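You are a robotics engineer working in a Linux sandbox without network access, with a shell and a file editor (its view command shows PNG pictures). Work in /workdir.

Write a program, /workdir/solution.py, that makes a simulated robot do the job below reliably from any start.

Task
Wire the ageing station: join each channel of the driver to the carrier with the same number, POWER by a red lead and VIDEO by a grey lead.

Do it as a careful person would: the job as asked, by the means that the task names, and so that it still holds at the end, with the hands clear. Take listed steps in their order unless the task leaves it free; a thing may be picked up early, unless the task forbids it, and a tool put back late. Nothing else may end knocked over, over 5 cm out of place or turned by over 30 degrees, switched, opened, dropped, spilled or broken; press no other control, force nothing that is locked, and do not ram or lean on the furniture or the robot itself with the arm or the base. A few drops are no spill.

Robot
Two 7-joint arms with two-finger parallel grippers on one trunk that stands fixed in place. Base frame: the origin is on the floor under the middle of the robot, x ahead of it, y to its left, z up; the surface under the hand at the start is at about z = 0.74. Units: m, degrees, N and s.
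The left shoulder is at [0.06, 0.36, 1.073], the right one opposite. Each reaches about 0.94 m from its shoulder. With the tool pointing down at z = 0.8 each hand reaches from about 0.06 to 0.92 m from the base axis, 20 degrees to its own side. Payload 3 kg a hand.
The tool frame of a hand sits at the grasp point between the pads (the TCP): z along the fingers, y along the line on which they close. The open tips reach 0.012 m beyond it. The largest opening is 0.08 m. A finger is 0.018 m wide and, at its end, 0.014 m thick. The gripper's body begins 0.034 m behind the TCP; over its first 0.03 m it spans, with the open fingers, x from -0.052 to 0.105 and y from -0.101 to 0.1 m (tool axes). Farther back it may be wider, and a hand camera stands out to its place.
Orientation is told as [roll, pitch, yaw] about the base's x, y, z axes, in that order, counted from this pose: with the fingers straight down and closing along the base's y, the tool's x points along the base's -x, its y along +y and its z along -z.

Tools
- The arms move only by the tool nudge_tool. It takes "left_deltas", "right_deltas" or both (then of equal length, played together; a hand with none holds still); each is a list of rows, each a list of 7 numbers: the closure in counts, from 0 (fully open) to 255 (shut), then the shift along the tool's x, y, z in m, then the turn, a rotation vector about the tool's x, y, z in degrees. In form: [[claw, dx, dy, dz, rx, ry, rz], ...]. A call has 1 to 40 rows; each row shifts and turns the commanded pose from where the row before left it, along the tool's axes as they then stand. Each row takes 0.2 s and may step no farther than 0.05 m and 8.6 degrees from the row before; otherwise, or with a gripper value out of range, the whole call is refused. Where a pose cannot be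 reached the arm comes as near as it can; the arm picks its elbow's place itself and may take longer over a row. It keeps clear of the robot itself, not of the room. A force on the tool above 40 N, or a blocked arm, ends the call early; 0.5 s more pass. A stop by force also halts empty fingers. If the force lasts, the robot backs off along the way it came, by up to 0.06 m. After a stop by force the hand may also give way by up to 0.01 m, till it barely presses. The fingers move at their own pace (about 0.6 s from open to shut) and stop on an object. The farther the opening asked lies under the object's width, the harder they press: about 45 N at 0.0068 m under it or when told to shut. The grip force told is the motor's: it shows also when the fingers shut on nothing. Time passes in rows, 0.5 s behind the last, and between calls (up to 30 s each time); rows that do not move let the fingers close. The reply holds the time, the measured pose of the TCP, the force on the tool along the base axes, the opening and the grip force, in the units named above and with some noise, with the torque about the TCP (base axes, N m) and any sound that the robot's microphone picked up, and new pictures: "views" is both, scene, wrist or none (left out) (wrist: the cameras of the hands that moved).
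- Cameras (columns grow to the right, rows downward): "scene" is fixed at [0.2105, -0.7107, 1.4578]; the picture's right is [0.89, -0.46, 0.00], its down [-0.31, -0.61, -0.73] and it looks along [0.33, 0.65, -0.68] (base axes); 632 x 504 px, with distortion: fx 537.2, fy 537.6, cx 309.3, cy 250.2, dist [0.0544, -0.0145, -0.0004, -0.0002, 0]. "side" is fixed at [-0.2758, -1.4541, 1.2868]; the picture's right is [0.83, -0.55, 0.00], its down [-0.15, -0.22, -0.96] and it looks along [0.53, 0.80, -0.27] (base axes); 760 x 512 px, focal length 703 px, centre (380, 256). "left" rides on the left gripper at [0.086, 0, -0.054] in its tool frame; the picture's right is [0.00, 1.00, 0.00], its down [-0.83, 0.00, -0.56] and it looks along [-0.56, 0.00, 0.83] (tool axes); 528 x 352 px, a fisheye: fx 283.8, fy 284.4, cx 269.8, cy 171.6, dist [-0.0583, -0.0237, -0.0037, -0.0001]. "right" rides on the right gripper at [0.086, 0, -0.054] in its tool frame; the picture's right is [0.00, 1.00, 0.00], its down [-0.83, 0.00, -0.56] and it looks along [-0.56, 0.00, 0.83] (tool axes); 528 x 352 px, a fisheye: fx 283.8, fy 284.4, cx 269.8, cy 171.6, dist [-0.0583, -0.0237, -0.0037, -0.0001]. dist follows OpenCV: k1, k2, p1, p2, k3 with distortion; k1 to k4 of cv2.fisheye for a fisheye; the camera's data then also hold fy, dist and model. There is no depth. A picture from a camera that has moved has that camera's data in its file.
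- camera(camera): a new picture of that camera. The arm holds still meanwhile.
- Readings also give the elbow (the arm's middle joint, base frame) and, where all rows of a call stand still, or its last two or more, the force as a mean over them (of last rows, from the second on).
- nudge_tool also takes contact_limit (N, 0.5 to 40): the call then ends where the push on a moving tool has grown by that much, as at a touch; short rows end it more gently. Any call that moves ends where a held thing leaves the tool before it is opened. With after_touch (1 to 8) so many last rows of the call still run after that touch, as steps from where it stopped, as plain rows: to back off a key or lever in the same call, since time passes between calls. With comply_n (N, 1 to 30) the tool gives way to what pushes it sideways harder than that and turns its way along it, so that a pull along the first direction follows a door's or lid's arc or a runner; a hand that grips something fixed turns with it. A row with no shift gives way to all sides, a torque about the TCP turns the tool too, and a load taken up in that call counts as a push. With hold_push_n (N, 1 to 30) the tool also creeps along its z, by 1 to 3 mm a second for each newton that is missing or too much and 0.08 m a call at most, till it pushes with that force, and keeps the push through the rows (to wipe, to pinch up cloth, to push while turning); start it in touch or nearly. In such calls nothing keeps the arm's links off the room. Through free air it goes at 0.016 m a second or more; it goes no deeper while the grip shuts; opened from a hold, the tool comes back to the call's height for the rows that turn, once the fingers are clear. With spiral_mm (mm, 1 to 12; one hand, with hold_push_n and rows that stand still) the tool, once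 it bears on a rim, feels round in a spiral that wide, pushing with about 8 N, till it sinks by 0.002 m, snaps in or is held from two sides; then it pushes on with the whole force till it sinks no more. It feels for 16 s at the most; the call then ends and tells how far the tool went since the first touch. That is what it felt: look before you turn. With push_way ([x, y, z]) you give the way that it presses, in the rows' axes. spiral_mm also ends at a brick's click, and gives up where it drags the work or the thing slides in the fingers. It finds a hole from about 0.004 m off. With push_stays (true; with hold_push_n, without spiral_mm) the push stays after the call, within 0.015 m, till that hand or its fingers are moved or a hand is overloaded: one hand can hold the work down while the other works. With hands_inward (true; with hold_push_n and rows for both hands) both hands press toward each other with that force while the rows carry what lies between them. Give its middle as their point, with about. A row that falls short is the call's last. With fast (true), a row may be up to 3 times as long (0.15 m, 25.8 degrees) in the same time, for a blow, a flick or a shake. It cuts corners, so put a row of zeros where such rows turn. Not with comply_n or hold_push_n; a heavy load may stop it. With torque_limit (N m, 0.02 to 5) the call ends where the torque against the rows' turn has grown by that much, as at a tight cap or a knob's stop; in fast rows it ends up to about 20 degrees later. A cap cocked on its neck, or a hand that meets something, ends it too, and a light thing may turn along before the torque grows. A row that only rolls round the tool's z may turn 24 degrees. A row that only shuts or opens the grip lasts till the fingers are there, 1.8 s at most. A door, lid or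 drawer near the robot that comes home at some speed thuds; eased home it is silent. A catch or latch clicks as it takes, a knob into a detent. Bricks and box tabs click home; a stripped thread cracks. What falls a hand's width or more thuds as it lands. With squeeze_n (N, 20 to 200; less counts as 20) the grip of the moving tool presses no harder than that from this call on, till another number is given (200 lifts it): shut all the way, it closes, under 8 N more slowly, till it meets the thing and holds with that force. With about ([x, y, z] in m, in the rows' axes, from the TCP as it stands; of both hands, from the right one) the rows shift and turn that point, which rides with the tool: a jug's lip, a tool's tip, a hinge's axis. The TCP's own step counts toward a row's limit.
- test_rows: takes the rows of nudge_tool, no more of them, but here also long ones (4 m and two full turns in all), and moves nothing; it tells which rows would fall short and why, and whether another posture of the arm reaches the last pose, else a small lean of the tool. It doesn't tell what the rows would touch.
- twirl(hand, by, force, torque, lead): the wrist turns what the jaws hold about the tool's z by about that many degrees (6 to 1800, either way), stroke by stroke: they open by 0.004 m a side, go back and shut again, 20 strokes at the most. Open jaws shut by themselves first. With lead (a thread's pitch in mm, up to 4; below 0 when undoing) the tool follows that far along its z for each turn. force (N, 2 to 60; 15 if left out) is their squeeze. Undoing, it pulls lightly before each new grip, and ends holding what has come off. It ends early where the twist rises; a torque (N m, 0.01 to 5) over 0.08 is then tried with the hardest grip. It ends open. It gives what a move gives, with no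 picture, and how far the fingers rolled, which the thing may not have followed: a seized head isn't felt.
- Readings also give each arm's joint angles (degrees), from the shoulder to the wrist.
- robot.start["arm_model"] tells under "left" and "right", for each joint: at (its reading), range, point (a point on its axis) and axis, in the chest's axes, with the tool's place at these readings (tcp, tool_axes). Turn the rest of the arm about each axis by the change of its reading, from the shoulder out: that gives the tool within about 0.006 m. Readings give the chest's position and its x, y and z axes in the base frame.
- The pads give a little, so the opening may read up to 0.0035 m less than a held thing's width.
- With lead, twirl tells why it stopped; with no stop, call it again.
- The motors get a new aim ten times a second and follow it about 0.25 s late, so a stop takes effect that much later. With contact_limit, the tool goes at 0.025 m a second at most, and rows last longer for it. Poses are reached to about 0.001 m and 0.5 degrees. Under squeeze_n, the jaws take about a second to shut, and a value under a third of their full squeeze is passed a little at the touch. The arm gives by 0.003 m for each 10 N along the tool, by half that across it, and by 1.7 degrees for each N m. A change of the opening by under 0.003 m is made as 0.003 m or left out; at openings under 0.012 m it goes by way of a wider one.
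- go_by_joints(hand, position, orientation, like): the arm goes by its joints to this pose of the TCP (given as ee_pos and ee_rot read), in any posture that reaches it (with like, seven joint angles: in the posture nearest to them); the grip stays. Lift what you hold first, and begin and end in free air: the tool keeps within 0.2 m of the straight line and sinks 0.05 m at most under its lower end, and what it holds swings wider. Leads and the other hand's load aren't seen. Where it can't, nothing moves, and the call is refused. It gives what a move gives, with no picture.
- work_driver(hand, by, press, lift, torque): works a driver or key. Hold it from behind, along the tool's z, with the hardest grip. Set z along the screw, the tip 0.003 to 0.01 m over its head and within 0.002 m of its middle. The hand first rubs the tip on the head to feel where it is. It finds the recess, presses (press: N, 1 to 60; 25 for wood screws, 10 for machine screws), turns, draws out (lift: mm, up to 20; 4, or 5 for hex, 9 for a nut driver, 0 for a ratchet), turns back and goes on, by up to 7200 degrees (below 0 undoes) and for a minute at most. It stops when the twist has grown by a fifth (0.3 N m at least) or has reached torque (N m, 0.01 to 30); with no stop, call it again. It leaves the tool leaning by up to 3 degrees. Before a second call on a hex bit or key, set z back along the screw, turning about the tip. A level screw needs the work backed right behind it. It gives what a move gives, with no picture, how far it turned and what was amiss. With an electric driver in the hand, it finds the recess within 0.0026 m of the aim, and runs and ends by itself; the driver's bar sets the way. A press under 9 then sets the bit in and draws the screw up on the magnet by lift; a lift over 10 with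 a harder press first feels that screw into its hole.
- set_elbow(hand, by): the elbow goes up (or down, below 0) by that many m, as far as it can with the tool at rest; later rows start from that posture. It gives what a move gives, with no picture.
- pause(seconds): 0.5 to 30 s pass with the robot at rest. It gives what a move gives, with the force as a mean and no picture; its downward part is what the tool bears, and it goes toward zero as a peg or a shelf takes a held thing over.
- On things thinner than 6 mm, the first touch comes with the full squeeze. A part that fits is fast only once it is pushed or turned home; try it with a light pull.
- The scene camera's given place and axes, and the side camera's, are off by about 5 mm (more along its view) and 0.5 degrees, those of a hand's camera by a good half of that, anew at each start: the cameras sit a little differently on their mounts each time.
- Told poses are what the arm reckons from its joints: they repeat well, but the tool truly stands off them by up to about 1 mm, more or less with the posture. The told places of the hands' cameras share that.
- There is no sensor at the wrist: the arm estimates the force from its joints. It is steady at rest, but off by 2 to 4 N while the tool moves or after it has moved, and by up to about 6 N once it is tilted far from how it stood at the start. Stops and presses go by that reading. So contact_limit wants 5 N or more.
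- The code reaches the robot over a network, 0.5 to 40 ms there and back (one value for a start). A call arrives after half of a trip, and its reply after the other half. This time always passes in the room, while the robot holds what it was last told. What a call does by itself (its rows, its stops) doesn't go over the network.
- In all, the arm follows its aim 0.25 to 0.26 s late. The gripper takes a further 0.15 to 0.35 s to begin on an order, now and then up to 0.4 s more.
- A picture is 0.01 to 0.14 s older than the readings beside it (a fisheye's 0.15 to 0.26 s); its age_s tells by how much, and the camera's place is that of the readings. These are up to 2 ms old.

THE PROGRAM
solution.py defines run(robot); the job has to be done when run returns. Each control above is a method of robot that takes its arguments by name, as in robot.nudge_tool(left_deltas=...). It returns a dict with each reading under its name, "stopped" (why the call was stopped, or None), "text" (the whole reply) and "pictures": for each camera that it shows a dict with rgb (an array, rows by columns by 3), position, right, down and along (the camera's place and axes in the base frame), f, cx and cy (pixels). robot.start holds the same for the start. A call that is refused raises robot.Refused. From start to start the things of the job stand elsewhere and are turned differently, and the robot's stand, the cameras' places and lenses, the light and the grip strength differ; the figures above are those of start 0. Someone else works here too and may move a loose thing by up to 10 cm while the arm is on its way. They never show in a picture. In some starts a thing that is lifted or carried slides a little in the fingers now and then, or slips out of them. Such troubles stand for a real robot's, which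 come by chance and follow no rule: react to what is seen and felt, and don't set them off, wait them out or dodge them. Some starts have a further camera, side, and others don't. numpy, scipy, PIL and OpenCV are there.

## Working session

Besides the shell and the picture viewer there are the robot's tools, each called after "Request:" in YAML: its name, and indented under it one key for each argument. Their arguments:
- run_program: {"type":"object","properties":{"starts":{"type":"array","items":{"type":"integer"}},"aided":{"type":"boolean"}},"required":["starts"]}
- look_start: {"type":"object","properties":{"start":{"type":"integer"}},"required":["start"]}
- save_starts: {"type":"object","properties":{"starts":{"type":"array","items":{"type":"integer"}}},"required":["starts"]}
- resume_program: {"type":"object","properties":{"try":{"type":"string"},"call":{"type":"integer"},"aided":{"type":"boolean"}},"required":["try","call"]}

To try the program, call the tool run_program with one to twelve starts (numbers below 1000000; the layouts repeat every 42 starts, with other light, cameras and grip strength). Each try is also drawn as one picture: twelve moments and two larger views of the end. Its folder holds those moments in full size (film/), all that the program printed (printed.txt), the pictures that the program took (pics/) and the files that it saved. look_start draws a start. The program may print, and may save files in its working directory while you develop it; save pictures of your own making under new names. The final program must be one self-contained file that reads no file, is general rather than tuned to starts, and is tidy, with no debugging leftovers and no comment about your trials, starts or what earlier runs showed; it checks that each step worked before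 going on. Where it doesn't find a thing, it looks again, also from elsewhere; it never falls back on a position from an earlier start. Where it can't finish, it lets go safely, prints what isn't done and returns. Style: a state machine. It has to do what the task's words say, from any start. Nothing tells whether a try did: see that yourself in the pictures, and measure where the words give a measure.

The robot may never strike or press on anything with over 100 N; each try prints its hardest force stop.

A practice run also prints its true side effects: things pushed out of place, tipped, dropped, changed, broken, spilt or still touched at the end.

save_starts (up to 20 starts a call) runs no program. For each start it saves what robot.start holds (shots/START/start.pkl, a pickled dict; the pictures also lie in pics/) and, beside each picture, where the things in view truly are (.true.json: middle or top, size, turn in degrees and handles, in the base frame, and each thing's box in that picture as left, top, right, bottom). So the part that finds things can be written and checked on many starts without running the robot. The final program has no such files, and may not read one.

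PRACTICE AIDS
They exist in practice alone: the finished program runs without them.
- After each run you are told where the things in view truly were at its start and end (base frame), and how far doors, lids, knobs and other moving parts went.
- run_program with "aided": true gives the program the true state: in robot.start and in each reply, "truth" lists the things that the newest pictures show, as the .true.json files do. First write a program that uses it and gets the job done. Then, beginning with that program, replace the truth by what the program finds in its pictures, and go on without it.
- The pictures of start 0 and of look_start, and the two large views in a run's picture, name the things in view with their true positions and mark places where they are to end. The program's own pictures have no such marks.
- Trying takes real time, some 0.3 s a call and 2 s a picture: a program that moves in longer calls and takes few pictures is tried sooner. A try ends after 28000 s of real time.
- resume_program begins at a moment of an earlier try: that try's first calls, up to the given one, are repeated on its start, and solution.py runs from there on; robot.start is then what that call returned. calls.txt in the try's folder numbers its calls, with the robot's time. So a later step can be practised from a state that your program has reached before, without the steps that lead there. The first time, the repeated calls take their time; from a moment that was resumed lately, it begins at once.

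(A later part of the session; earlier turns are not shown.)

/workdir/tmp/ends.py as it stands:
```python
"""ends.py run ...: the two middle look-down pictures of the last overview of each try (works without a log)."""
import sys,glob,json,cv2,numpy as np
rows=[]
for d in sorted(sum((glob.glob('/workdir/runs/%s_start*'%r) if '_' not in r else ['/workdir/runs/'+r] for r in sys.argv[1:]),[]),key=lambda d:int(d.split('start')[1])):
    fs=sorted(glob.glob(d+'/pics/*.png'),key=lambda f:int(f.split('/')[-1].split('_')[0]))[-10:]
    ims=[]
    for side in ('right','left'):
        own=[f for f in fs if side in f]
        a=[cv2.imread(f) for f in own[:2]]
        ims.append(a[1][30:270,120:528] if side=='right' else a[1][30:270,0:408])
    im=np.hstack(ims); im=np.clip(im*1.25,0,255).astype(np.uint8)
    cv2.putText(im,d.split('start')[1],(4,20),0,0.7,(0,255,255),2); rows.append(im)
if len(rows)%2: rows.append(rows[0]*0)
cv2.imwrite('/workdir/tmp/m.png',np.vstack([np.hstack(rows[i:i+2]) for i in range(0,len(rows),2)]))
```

View /workdir/tmp/m.png

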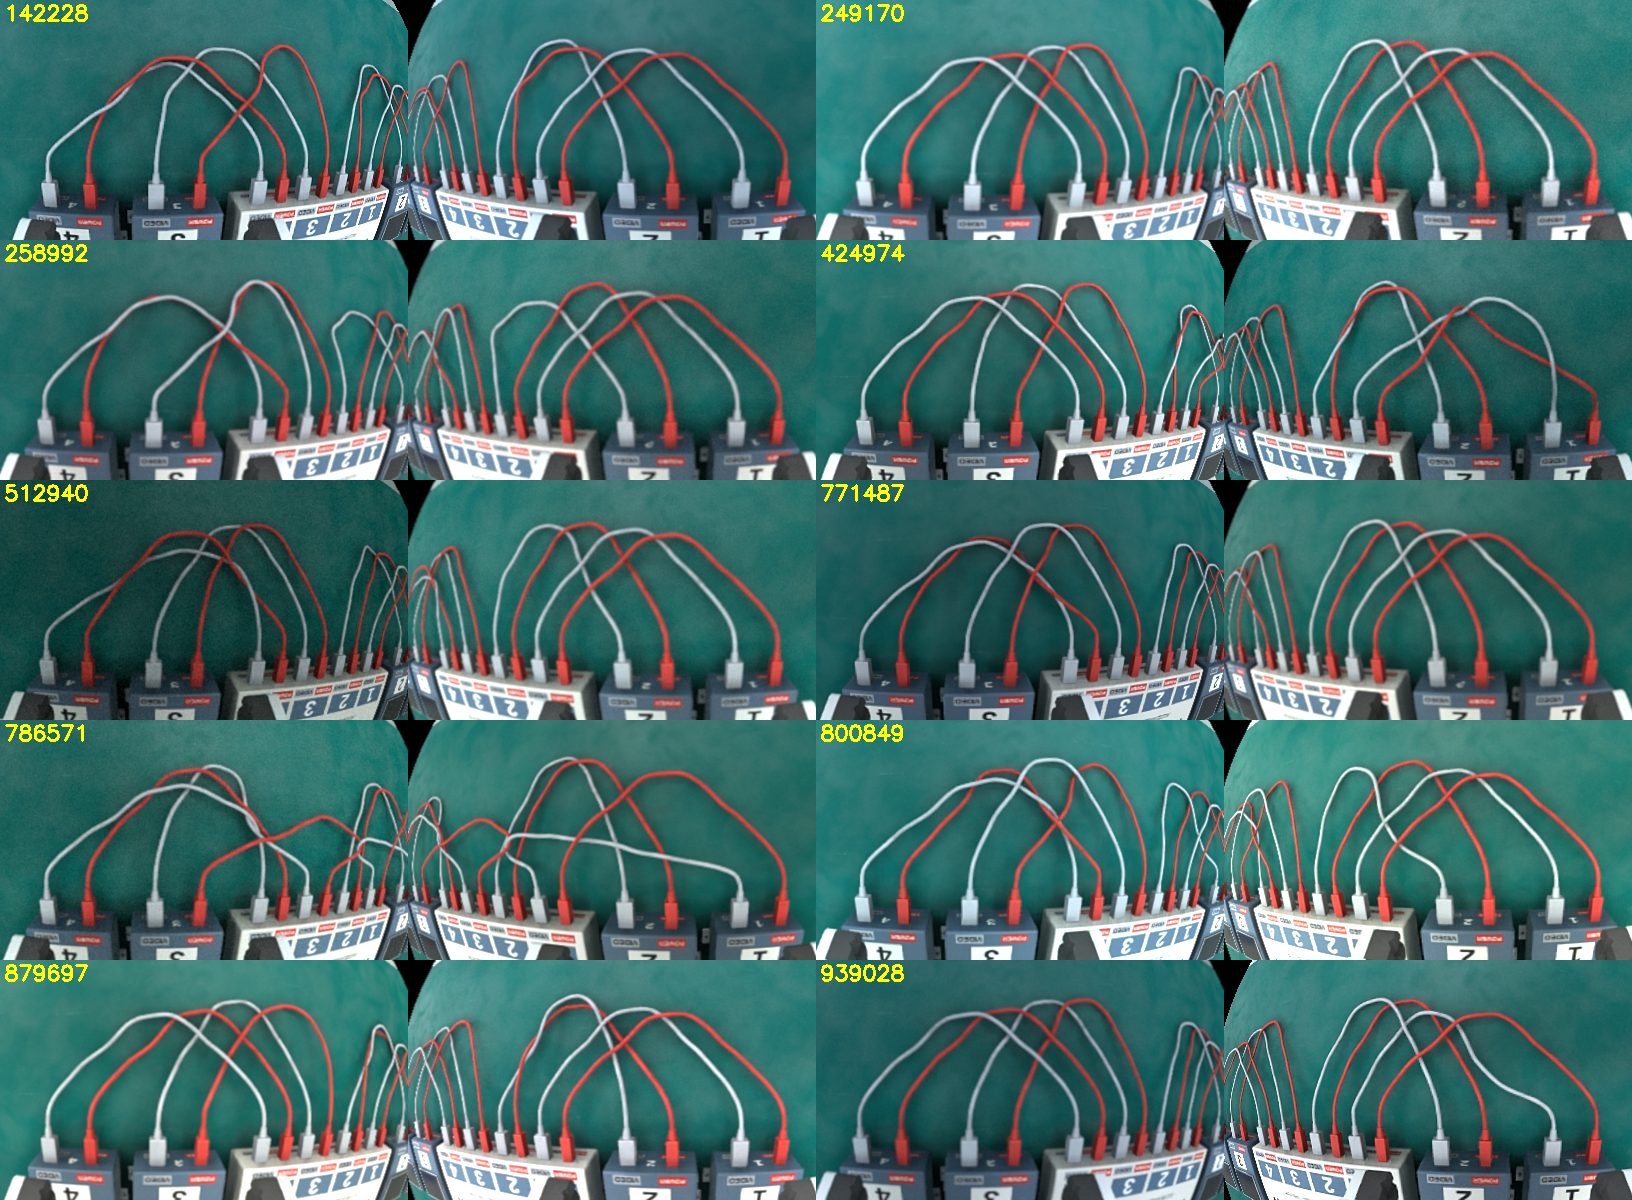

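Request:
run_program:
  starts: [134506,754248,86817,777147,82448,852307,283860,683607,936815,732197]

```text
start 134506: the program ran to its end; ended at 1060 s after 701 calls; force stops 0; side effects: none; picture: runs/037_start134506/film.png
truly, at the start (base frame, m): red lead middle [0.509, 0.225, 0.743]; red plug middle [0.613, 0.246, 0.746], turned -91.0 degrees; red plug middle [0.612, 0.2, 0.746], turned -91.0 degrees; red lead middle [0.533, 0.047, 0.743]; red plug middle [0.638, 0.066, 0.746], turned -92.0 degrees; red plug middle [0.636, 0.02, 0.746], turned -92.0 degrees; red lead middle [0.585, -0.138, 0.743]; red plug middle [0.69, -0.146, 0.746], turned -107.0 degrees; red plug middle [0.677, -0.19, 0.746], turned -107.0 degrees; red lead middle [0.493, -0.311, 0.743]; red plug middle [0.591, -0.344, 0.746], turned -121.0 degrees; red plug middle [0.573, -0.384, 0.746], turned -121.0 degrees; grey lead middle [0.588, 0.16, 0.743]; grey plug middle [0.695, 0.178, 0.746], turned -93.0 degrees; grey plug middle [0.693, 0.132, 0.746], turned -93.0 degrees; grey lead middle [0.557, -0.032, 0.743]
truly, at the end (base frame, m): red lead middle [0.634, 0.01, 0.762]; red plug middle [0.729, 0.094, 0.776], turned -90.0 degrees; red plug middle [0.729, -0.075, 0.776], turned -91.0 degrees; red lead middle [0.646, 0.088, 0.76]; red plug middle [0.729, 0.204, 0.776], turned -90.0 degrees; red plug middle [0.729, -0.015, 0.776], turned -90.0 degrees; red lead middle [0.633, -0.214, 0.76]; red plug middle [0.728, -0.136, 0.776], turned -87.0 degrees; red plug middle [0.729, -0.29, 0.776], turned -90.0 degrees; red lead middle [0.64, -0.296, 0.763]; red plug middle [0.728, -0.195, 0.776], turned -91.0 degrees; red plug middle [0.729, -0.4, 0.776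], turned -90.0 degrees; grey lead middle [0.642, 0.065, 0.758]; grey plug middle [0.73, 0.159, 0.776], turned -89.0 degrees; grey plug middle [0.73, -0.044, 0.776], turned -92.0 degrees; grey lead middle [0.633, -0.028, 0.759]
16 of 16 plugs are home.

start 754248: the program ran to its end; ended at 1043 s after 673 calls; force stops 0; side effects: none; picture: runs/037_start754248/film.png
truly, at the start (base frame, m): red lead middle [0.604, 0.334, 0.743]; red plug middle [0.705, 0.301, 0.746], turned -121.0 degrees; red plug middle [0.682, 0.261, 0.746], turned -121.0 degrees; red lead middle [0.557, 0.07, 0.744]; red plug middle [0.656, 0.107, 0.746], turned -83.0 degrees; red plug middle [0.662, 0.061, 0.746], turned -82.0 degrees; red lead middle [0.567, -0.084, 0.743]; red plug middle [0.673, -0.093, 0.746], turned -108.0 degrees; red plug middle [0.659, -0.137, 0.746], turned -108.0 degrees; red lead middle [0.568, -0.274, 0.743]; red plug middle [0.667, -0.272, 0.746], turned -103.0 degrees; red plug middle [0.67, -0.319, 0.746], turned -107.0 degrees; grey lead middle [0.639, 0.058, 0.743]; grey plug middle [0.745, 0.079, 0.746], turned -92.0 degrees; grey plug middle [0.743, 0.033, 0.746], turned -92.0 degrees; grey lead middle [0.651, -0.066, 0.743]
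truly, at the end (base frame, m): red lead middle [0.693, 0.144, 0.763]; red plug middle [0.779, 0.254, 0.776], turned -89.0 degrees; red plug middle [0.779, 0.035, 0.776], turned -91.0 degrees; red lead middle [0.685, 0.06, 0.758]; red plug middle [0.779, 0.144, 0.776], turned -89.0 degrees; red plug middle [0.778, -0.024, 0.776], turned -93.0 degrees; red lead middle [0.683, -0.163, 0.76]; red plug middle [0.779, -0.085, 0.776], turned -90.0 degrees; red plug middle [0.779, -0.24, 0.776], turned -90.0 degrees; red lead middle [0.69, -0.247, 0.763]; red plug middle [0.778, -0.145, 0.776], turned -91.0 degrees; red plug middle [0.779, -0.35, 0.776], turned -91.0 degrees; grey lead middle [0.691, 0.106, 0.761]; grey plug middle [0.78, 0.21, 0.776], turned -90.0 degrees; grey plug middle [0.78, 0.005, 0.776], turned -91.0 degrees; grey lead middle [0.689, 0.04, 0.765]
16 of 16 plugs are home.

start 86817: the program ran to its end; ended at 1115 s after 722 calls; force stops 0; side effects: none; picture: runs/037_start86817/film.png
truly, at the start (base frame, m): red lead middle [0.6, 0.155, 0.743]; red plug middle [0.678, 0.228, 0.746], turned -59.0 degrees; red plug middle [0.7, 0.187, 0.746], turned -59.0 degrees; red lead middle [0.569, 0.022, 0.743]; red plug middle [0.672, -0.002, 0.746], turned -117.0 degrees; red plug middle [0.652, -0.043, 0.746], turned -116.0 degrees; red lead middle [0.56, -0.252, 0.743]; red plug middle [0.655, -0.205, 0.746], turned -76.0 degrees; red plug middle [0.666, -0.249, 0.746], turned -76.0 degrees; red lead middle [0.562, -0.424, 0.743]; red plug middle [0.665, -0.397, 0.746], turned -88.0 degrees; red plug middle [0.666, -0.443, 0.746], turned -88.0 degrees; grey lead middle [0.524, 0.09, 0.744]; grey plug middle [0.63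, 0.074, 0.746], turned -108.0 degrees; grey plug middle [0.622, 0.057, 0.746], turned -97.0 degrees; grey lead middle [0.567, -0.079, 0.743]
truly, at the end (base frame, m): red lead middle [0.643, 0.045, 0.765]; red plug middle [0.729, 0.154, 0.777], turned -90.0 degrees; red plug middle [0.729, -0.065, 0.776], turned -91.0 degrees; red lead middle [0.634, -0.256, 0.76]; red plug middle [0.729, -0.185, 0.776], turned -90.0 degrees; red plug middle [0.729, -0.34, 0.776], turned -90.0 degrees; red lead middle [0.635, -0.046, 0.76]; red plug middle [0.729, 0.044, 0.776], turned -90.0 degrees; red plug middle [0.729, -0.126, 0.776], turned -88.0 degrees; red lead middle [0.641, -0.347, 0.762]; red plug middle [0.728, -0.245, 0.776], turned -91.0 degrees; red plug middle [0.729, -0.45, 0.776], turned -90.0 degrees; grey lead middle [0.641, 0.007, 0.762]; grey plug middle [0.73, 0.11, 0.776], turned -90.0 degrees; grey plug middle [0.73, -0.095, 0.776], turned -89.0 degrees; grey lead middle [0.633, -0.077, 0.759]
16 of 16 plugs are home.

start 777147: the program ran to its end; ended at 1067 s after 693 calls; force stops 0; side effects: none; picture: runs/037_start777147/film.png
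truly, at the start (base frame, m): red lead middle [0.422, 0.362, 0.743]; red plug middle [0.524, 0.334, 0.746], turned -118.0 degrees; red plug middle [0.502, 0.293, 0.746], turned -118.0 degrees; red lead middle [0.477, 0.14, 0.743]; red plug middle [0.579, 0.166, 0.746], turned -88.0 degrees; red plug middle [0.581, 0.12, 0.746], turned -88.0 degrees; red lead middle [0.463, -0.07, 0.743]; red plug middle [0.567, -0.046, 0.746], turned -90.0 degrees; red plug middle [0.567, -0.092, 0.746], turned -90.0 degrees; red lead middle [0.52, -0.283, 0.744]; red plug middle [0.616, -0.238, 0.746], turned -76.0 degrees; red plug middle [0.626, -0.282, 0.746], turned -80.0 degrees; grey lead middle [0.475, 0.229, 0.743]; grey plug middle [0.58, 0.257, 0.746], turned -88.0 degrees; grey plug middle [0.581, 0.211, 0.746], turned -88.0 degrees; grey lead middle [0.479, 0.057, 0.743]
truly, at the end (base frame, m): red lead middle [0.593, 0.194, 0.765]; red plug middle [0.679, 0.304, 0.776], turned -90.0 degrees; red plug middle [0.679, 0.085, 0.776], turned -90.0 degrees; red lead middle [0.585, 0.108, 0.761]; red plug middle [0.679, 0.194, 0.776], turned -90.0 degrees; red plug middle [0.678, 0.024, 0.776], turned -88.0 degrees; red lead middle [0.583, -0.112, 0.76]; red plug middle [0.679, -0.035, 0.776], turned -90.0 degrees; red plug middle [0.679, -0.19, 0.776], turned -90.0 degrees; red lead middle [0.59, -0.197, 0.762]; red plug middle [0.679, -0.095, 0.776], turned -90.0 degrees; red plug middle [0.679, -0.3, 0.776], turned -91.0 degrees; grey lead middle [0.59, 0.157, 0.763]; grey plug middle [0.68, 0.26, 0.776], turned -90.0 degrees; grey plug middle [0.68, 0.055, 0.776], turned -90.0 degrees; grey lead middle [0.583, 0.072, 0.759]
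16 of 16 plugs are home.

start 82448: the program ran to its end; ended at 1057 s after 692 calls; force stops 0; side effects: none; picture: runs/037_start82448/film.png
truly, at the start (base frame, m): red lead middle [0.524, 0.139, 0.743]; red plug middle [0.612, 0.195, 0.746], turned -75.0 degrees; red plug middle [0.631, 0.153, 0.746], turned -70.0 degrees; red lead middle [0.458, 0.018, 0.743]; red plug middle [0.56, -0.009, 0.746], turned -118.0 degrees; red plug middle [0.539, -0.05, 0.746], turned -118.0 degrees; red lead middle [0.48, -0.22, 0.743]; red plug middle [0.578, -0.18, 0.746], turned -81.0 degrees; red plug middle [0.586, -0.225, 0.746], turned -81.0 degrees; red lead middle [0.449, -0.449, 0.743]; red plug middle [0.539, -0.394, 0.746], turned -71.0 degrees; red plug middle [0.554, -0.437, 0.746], turned -71.0 degrees; grey lead middle [0.49, 0.119, 0.744]; grey plug middle [0.597, 0.112, 0.746], turned -109.0 degrees; grey plug middle [0.585, 0.065, 0.746], turned -104.0 degrees; grey lead middle [0.532, -0.088, 0.743]
truly, at the end (base frame, m): red lead middle [0.593, 0.044, 0.765]; red plug middle [0.679, 0.154, 0.776], turned -90.0 degrees; red plug middle [0.679, -0.065, 0.776], turned -90.0 degrees; red lead middle [0.586, -0.035, 0.759]; red plug middle [0.679, 0.044, 0.776], turned -90.0 degrees; red plug middle [0.678, -0.126, 0.776], turned -88.0 degrees; red lead middle [0.583, -0.264, 0.762]; red plug middle [0.679, -0.185, 0.776], turned -89.0 degrees; red plug middle [0.679, -0.34, 0.776], turned -90.0 degrees; red lead middle [0.591, -0.347, 0.761]; red plug middle [0.679, -0.245, 0.776], turned -91.0 degrees; red plug middle [0.679, -0.45, 0.776], turned -90.0 degrees; grey lead middle [0.59, 0.007, 0.763]; grey plug middle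 [0.68, 0.11, 0.776], turned -89.0 degrees; grey plug middle [0.68, -0.095, 0.776], turned -90.0 degrees; grey lead middle [0.583, -0.079, 0.759]
16 of 16 plugs are home.

start 852307: the program ran to its end; ended at 1065 s after 702 calls; force stops 0; side effects: none; picture: runs/037_start852307/film.png
truly, at the start (base frame, m): red lead middle [0.536, 0.269, 0.743]; red plug middle [0.619, 0.335, 0.746], turned -64.0 degrees; red plug middle [0.639, 0.293, 0.746], turned -64.0 degrees; red lead middle [0.522, 0.055, 0.743]; red plug middle [0.619, 0.099, 0.746], turned -79.0 degrees; red plug middle [0.628, 0.053, 0.746], turned -78.0 degrees; red lead middle [0.516, -0.076, 0.743]; red plug middle [0.621, -0.095, 0.746], turned -113.0 degrees; red plug middle [0.603, -0.137, 0.746], turned -113.0 degrees; red lead middle [0.472, -0.31, 0.743]; red plug middle [0.577, -0.298, 0.746], turned -96.0 degrees; red plug middle [0.572, -0.344, 0.746], turned -96.0 degrees; grey lead middle [0.525, 0.131, 0.743]; grey plug middle [0.597, 0.211, 0.746], turned -55.0 degrees; grey plug middle [0.624, 0.174, 0.746], turned -55.0 degrees; grey lead middle [0.48, 0.012, 0.744]
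truly, at the end (base frame, m): red lead middle [0.593, 0.145, 0.763]; red plug middle [0.679, 0.254, 0.776], turned -90.0 degrees; red plug middle [0.679, 0.035, 0.776], turned -91.0 degrees; red lead middle [0.586, -0.149, 0.763]; red plug middle [0.679, -0.085, 0.776], turned -90.0 degrees; red plug middle [0.679, -0.24, 0.776], turned -90.0 degrees; red lead middle [0.587, 0.046, 0.757]; red plug middle [0.678, 0.144, 0.775], turned -90.0 degrees; red plug middle [0.679, -0.026, 0.776], turned -88.0 degrees; red lead middle [0.591, -0.247, 0.761]; red plug middle [0.678, -0.145, 0.776], turned -90.0 degrees; red plug middle [0.679, -0.35, 0.776], turned -90.0 degrees; grey lead middle [0.591, 0.107, 0.762]; grey plug middle [0.68, 0.21, 0.776], turned -90.0 degrees; grey plug middle [0.68, 0.005, 0.776], turned -90.0 degrees; grey lead middle [0.583, 0.026, 0.759]
16 of 16 plugs are home.

start 283860: the program ran to its end; ended at 1062 s after 684 calls; force stops 0; side effects: none; picture: runs/037_start283860/film.png
truly, at the start (base frame, m): red lead middle [0.53, 0.345, 0.743]; red plug middle [0.635, 0.357, 0.746], turned -96.0 degrees; red plug middle [0.63, 0.311, 0.746], turned -96.0 degrees; red lead middle [0.471, 0.163, 0.743]; red plug middle [0.574, 0.138, 0.746], turned -116.0 degrees; red plug middle [0.554, 0.096, 0.746], turned -116.0 degrees; red lead middle [0.533, -0.053, 0.743]; red plug middle [0.639, -0.045, 0.746], turned -98.0 degrees; red plug middle [0.632, -0.09, 0.746], turned -98.0 degrees; red lead middle [0.491, -0.301, 0.748]; red plug middle [0.575, -0.238, 0.746], turned -66.0 degrees; red plug middle [0.594, -0.28, 0.746], turned -66.0 degrees; grey lead middle [0.417, 0.224, 0.744]; grey plug middle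 [0.525, 0.235, 0.746], turned -95.0 degrees; grey plug middle [0.519, 0.194, 0.746], turned -97.0 degrees; grey lead middle [0.459, 0.032, 0.743]
truly, at the end (base frame, m): red lead middle [0.593, 0.194, 0.764]; red plug middle [0.679, 0.304, 0.776], turned -90.0 degrees; red plug middle [0.679, 0.085, 0.776], turned -91.0 degrees; red lead middle [0.585, 0.108, 0.759]; red plug middle [0.679, 0.194, 0.776], turned -90.0 degrees; red plug middle [0.678, 0.024, 0.776], turned -87.0 degrees; red lead middle [0.583, -0.111, 0.759]; red plug middle [0.678, -0.034, 0.776], turned -92.0 degrees; red plug middle [0.679, -0.19, 0.776], turned -91.0 degrees; red lead middle [0.592, -0.21, 0.761]; red plug middle [0.678, -0.096, 0.776], turned -87.0 degrees; red plug middle [0.679, -0.3, 0.776], turned -90.0 degrees; grey lead middle [0.59, 0.157, 0.762]; grey plug middle [0.68, 0.26, 0.776], turned -90.0 degrees; grey plug middle [0.68, 0.055, 0.776], turned -90.0 degrees; grey lead middle [0.583, 0.073, 0.76]
16 of 16 plugs are home.

start 683607: the program ran to its end; ended at 1055 s after 680 calls; force stops 0; side effects: none; picture: runs/037_start683607/film.png
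truly, at the start (base frame, m): red lead middle [0.576, 0.237, 0.743]; red plug middle [0.667, 0.292, 0.746], turned -72.0 degrees; red plug middle [0.682, 0.248, 0.746], turned -72.0 degrees; red lead middle [0.527, 0.07, 0.743]; red plug middle [0.633, 0.058, 0.746], turned -109.0 degrees; red plug middle [0.618, 0.015, 0.746], turned -109.0 degrees; red lead middle [0.549, -0.136, 0.743]; red plug middle [0.655, -0.134, 0.746], turned -101.0 degrees; red plug middle [0.646, -0.179, 0.746], turned -101.0 degrees; red lead middle [0.554, -0.405, 0.744]; red plug middle [0.637, -0.339, 0.746], turned -66.0 degrees; red plug middle [0.656, -0.381, 0.746], turned -63.0 degrees; grey lead middle [0.575, 0.144, 0.743]; grey plug middle [0.677, 0.178, 0.746], turned -84.0 degrees; grey plug middle [0.682, 0.132, 0.746], turned -84.0 degrees; grey lead middle [0.564, -0.044, 0.743]
truly, at the end (base frame, m): red lead middle [0.643, 0.094, 0.764]; red plug middle [0.729, 0.204, 0.776], turned -90.0 degrees; red plug middle [0.729, -0.015, 0.776], turned -90.0 degrees; red lead middle [0.635, 0.008, 0.758]; red plug middle [0.729, 0.094, 0.776], turned -89.0 degrees; red plug middle [0.728, -0.076, 0.776], turned -88.0 degrees; red lead middle [0.633, -0.213, 0.758]; red plug middle [0.728, -0.136, 0.776], turned -87.0 degrees; red plug middle [0.729, -0.29, 0.776], turned -90.0 degrees; red lead middle [0.659, -0.289, 0.768]; red plug middle [0.728, -0.195, 0.776], turned -91.0 degrees; red plug middle [0.729, -0.4, 0.776], turned -92.0 degrees; grey lead middle [0.641, 0.057, 0.761]; grey plug middle [0.73, 0.16, 0.776], turned -89.0 degrees; grey plug middle [0.73, -0.045, 0.776], turned -90.0 degrees; grey lead middle [0.636, -0.238, 0.76]
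16 of 16 plugs are home.

start 936815: the program ran to its end; ended at 1154 s after 746 calls; force stops 1, the hardest at 42 N; side effects: none; picture: runs/037_start936815/film.png
truly, at the start (base frame, m): red lead middle [0.337, 0.264, 0.74]; red plug middle [0.43, 0.314, 0.746], turned -74.0 degrees; red plug middle [0.442, 0.27, 0.746], turned -74.0 degrees; red lead middle [0.419, 0.078, 0.745]; red plug middle [0.514, 0.124, 0.746], turned -77.0 degrees; red plug middle [0.525, 0.083, 0.746], turned -75.0 degrees; red lead middle [0.412, -0.087, 0.743]; red plug middle [0.502, -0.032, 0.746], turned -71.0 degrees; red plug middle [0.517, -0.075, 0.746], turned -71.0 degrees; red lead middle [0.415, -0.263, 0.743]; red plug middle [0.513, -0.223, 0.746], turned -81.0 degrees; red plug middle [0.521, -0.268, 0.746], turned -81.0 degrees; grey lead middle [0.491, 0.114, 0.743]; grey plug middle [0.572, 0.184, 0.746], turned -64.0 degrees; grey plug middle [0.595, 0.144, 0.746], turned -61.0 degrees; grey lead middle [0.492, 0.045, 0.743]
truly, at the end (base frame, m): red lead middle [0.534, 0.109, 0.765]; red plug middle [0.629, 0.194, 0.776], turned -90.0 degrees; red plug middle [0.629, 0.025, 0.776], turned -90.0 degrees; red lead middle [0.532, -0.113, 0.762]; red plug middle [0.628, -0.036, 0.776], turned -88.0 degrees; red plug middle [0.629, -0.19, 0.776], turned -90.0 degrees; red lead middle [0.552, 0.176, 0.766]; red plug middle [0.629, 0.304, 0.776], turned -89.0 degrees; red plug middle [0.629, 0.084, 0.776], turned -89.0 degrees; red lead middle [0.541, -0.189, 0.762]; red plug middle [0.628, -0.094, 0.776], turned -92.0 degrees; red plug middle [0.629, -0.3, 0.776], turned -91.0 degrees; grey lead middle [0.546, 0.091, 0.761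]; grey plug middle [0.63, 0.15, 0.776], turned -90.0 degrees; grey plug middle [0.63, -0.005, 0.776], turned -91.0 degrees; grey lead middle [0.541, 0.15, 0.762]
16 of 16 plugs are home.

start 732197: the program ran to its end; ended at 1411 s after 830 calls; force stops 0; side effects: none; picture: runs/037_start732197/film.png
truly, at the start (base frame, m): red lead middle [0.471, 0.132, 0.743]; red plug middle [0.562, 0.186, 0.746], turned -72.0 degrees; red plug middle [0.577, 0.143, 0.746], turned -72.0 degrees; red lead middle [0.504, -0.054, 0.758]; red plug middle [0.608, -0.031, 0.748], turned -113.0 degrees; red plug middle [0.604, -0.075, 0.746], turned -174.0 degrees; red lead middle [0.558, -0.225, 0.743]; red plug middle [0.652, -0.187, 0.746], turned -72.0 degrees; red plug middle [0.666, -0.23, 0.746], turned -72.0 degrees; red lead middle [0.449, -0.267, 0.741]; red plug middle [0.555, -0.264, 0.746], turned -101.0 degrees; red plug middle [0.546, -0.309, 0.746], turned -101.0 degrees; grey lead middle [0.491, 0.01, 0.743]; grey plug middle [0.581, 0.071, 0.746], turned -67.0 degrees; grey plug middle [0.596, 0.03, 0.746], turned -71.0 degrees; grey lead middle [0.577, -0.059, 0.743]
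truly, at the end (base frame, m): red lead middle [0.642, 0.044, 0.766]; red plug middle [0.729, 0.154, 0.776], turned -90.0 degrees; red plug middle [0.729, -0.065, 0.776], turned -91.0 degrees; red lead middle [0.636, -0.052, 0.762]; red plug middle [0.729, 0.044, 0.776], turned -89.0 degrees; red plug middle [0.728, -0.126, 0.776], turned 31.0 degrees; red lead middle [0.647, -0.299, 0.768]; red plug middle [0.728, -0.186, 0.776], turned -88.0 degrees; red plug middle [0.728, -0.34, 0.776], turned -89.0 degrees; red lead middle [0.64, -0.347, 0.766]; red plug middle [0.729, -0.245, 0.776], turned -90.0 degrees; red plug middle [0.729, -0.45, 0.776], turned -90.0 degrees; grey lead middle [0.64, 0.007, 0.764]; grey plug middle [0.73, 0.11, 0.776], turned -89.0 degrees; grey plug middle [0.73, -0.095, 0.776], turned -90.0 degrees; grey lead middle [0.634, -0.073, 0.76]
16 of 16 plugs are home.
```

```bash
cd /workdir; cmp solution.py tmp/final_034.py && echo same; python3 tmp/ends.py 037
```

```text
same
```

View /workdir/tmp/m.png

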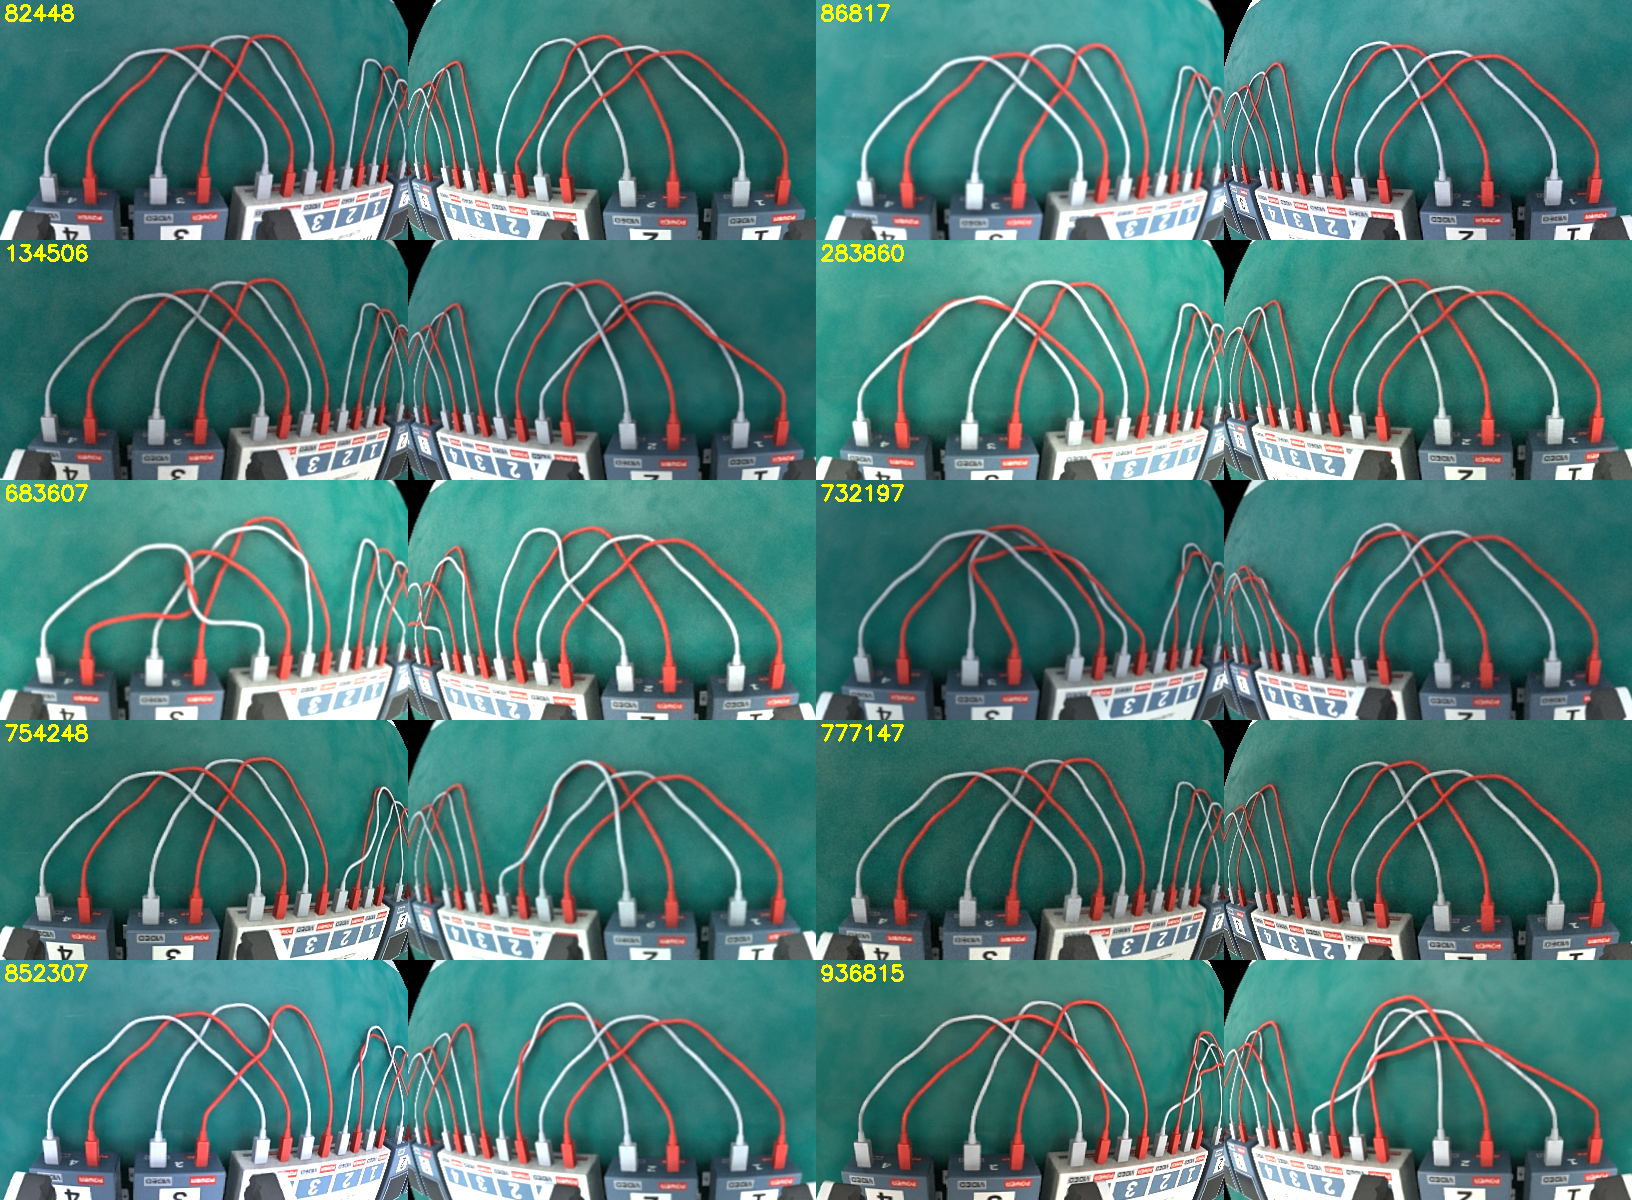

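```bash
cd /workdir; python3 - <<'E'
import glob,cv2,numpy as np
rows=[]
for d in ('037_start732197','034_start542990','036_start258992'):
    fs=sorted(glob.glob('runs/%s/pics/*.png'%d),key=lambda f:int(f.split('/')[-1].split('_')[0]))[-10:]
    r=[f for f in fs if 'right' in f]
    ims=[cv2.imread(r[0])[50:260,40:400],cv2.imread(r[1])[50:260,140:500]]
    im=np.hstack([cv2.resize(i,None,fx=2.2,fy=2.2,interpolation=cv2.INTER_CUBIC) for i in ims])
    im=np.clip(im*1.3,0,255).astype(np.uint8); cv2.putText(im,d,(5,25),0,0.8,(0,255,255),2); rows.append(im)
cv2.imwrite('tmp/m.png',np.vstack(rows))
E
cat runs/03[4-7]_start*/printed.txt | sort | uniq -c; for d in runs/03[4-7]_start*; do cmp -s $d/solution.py solution.py || echo differs $d; done; grep -c "" solution.py; grep -n -i "start [0-9]\|trial\|debug\|TODO\|truth" solution.py
```

```text
     42 16 of 16 plugs are home.
1719
```

View /workdir/tmp/m.png

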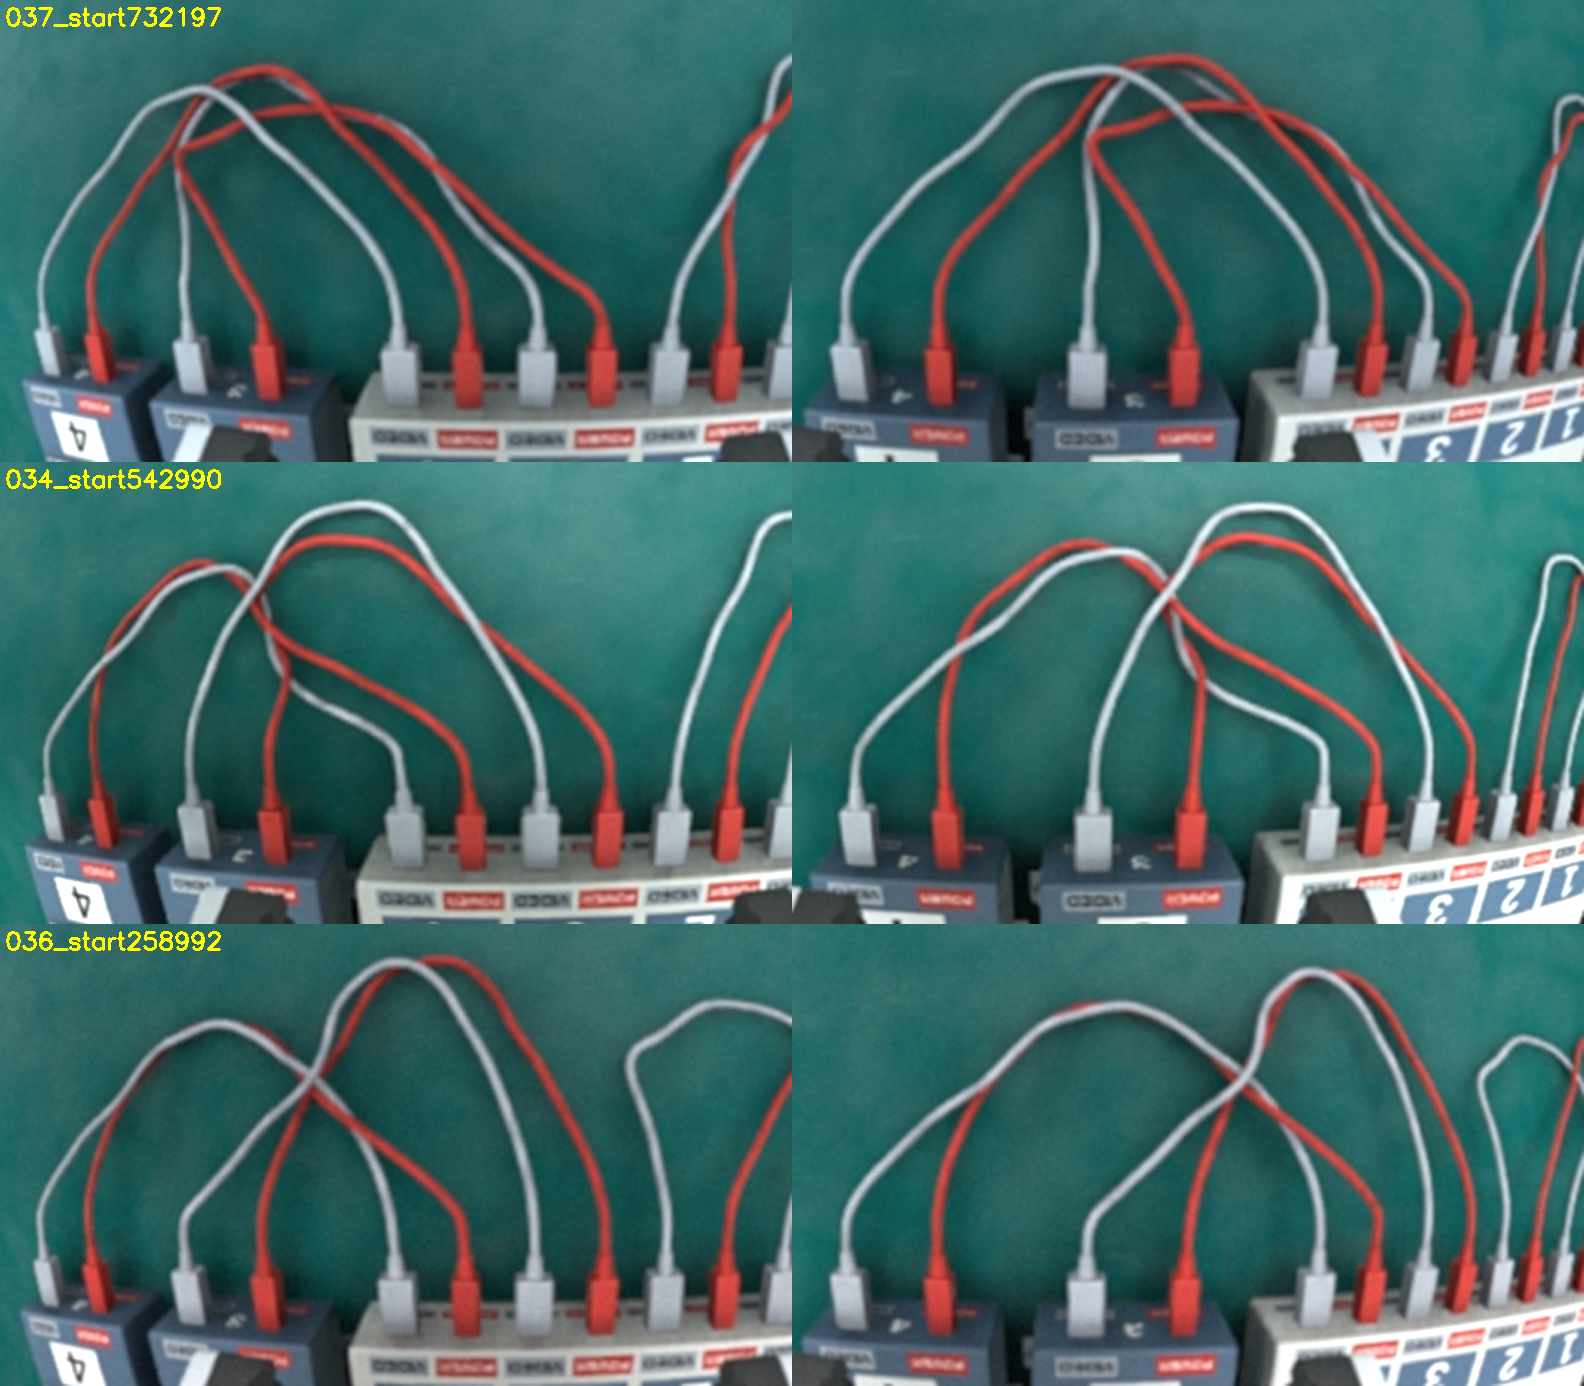

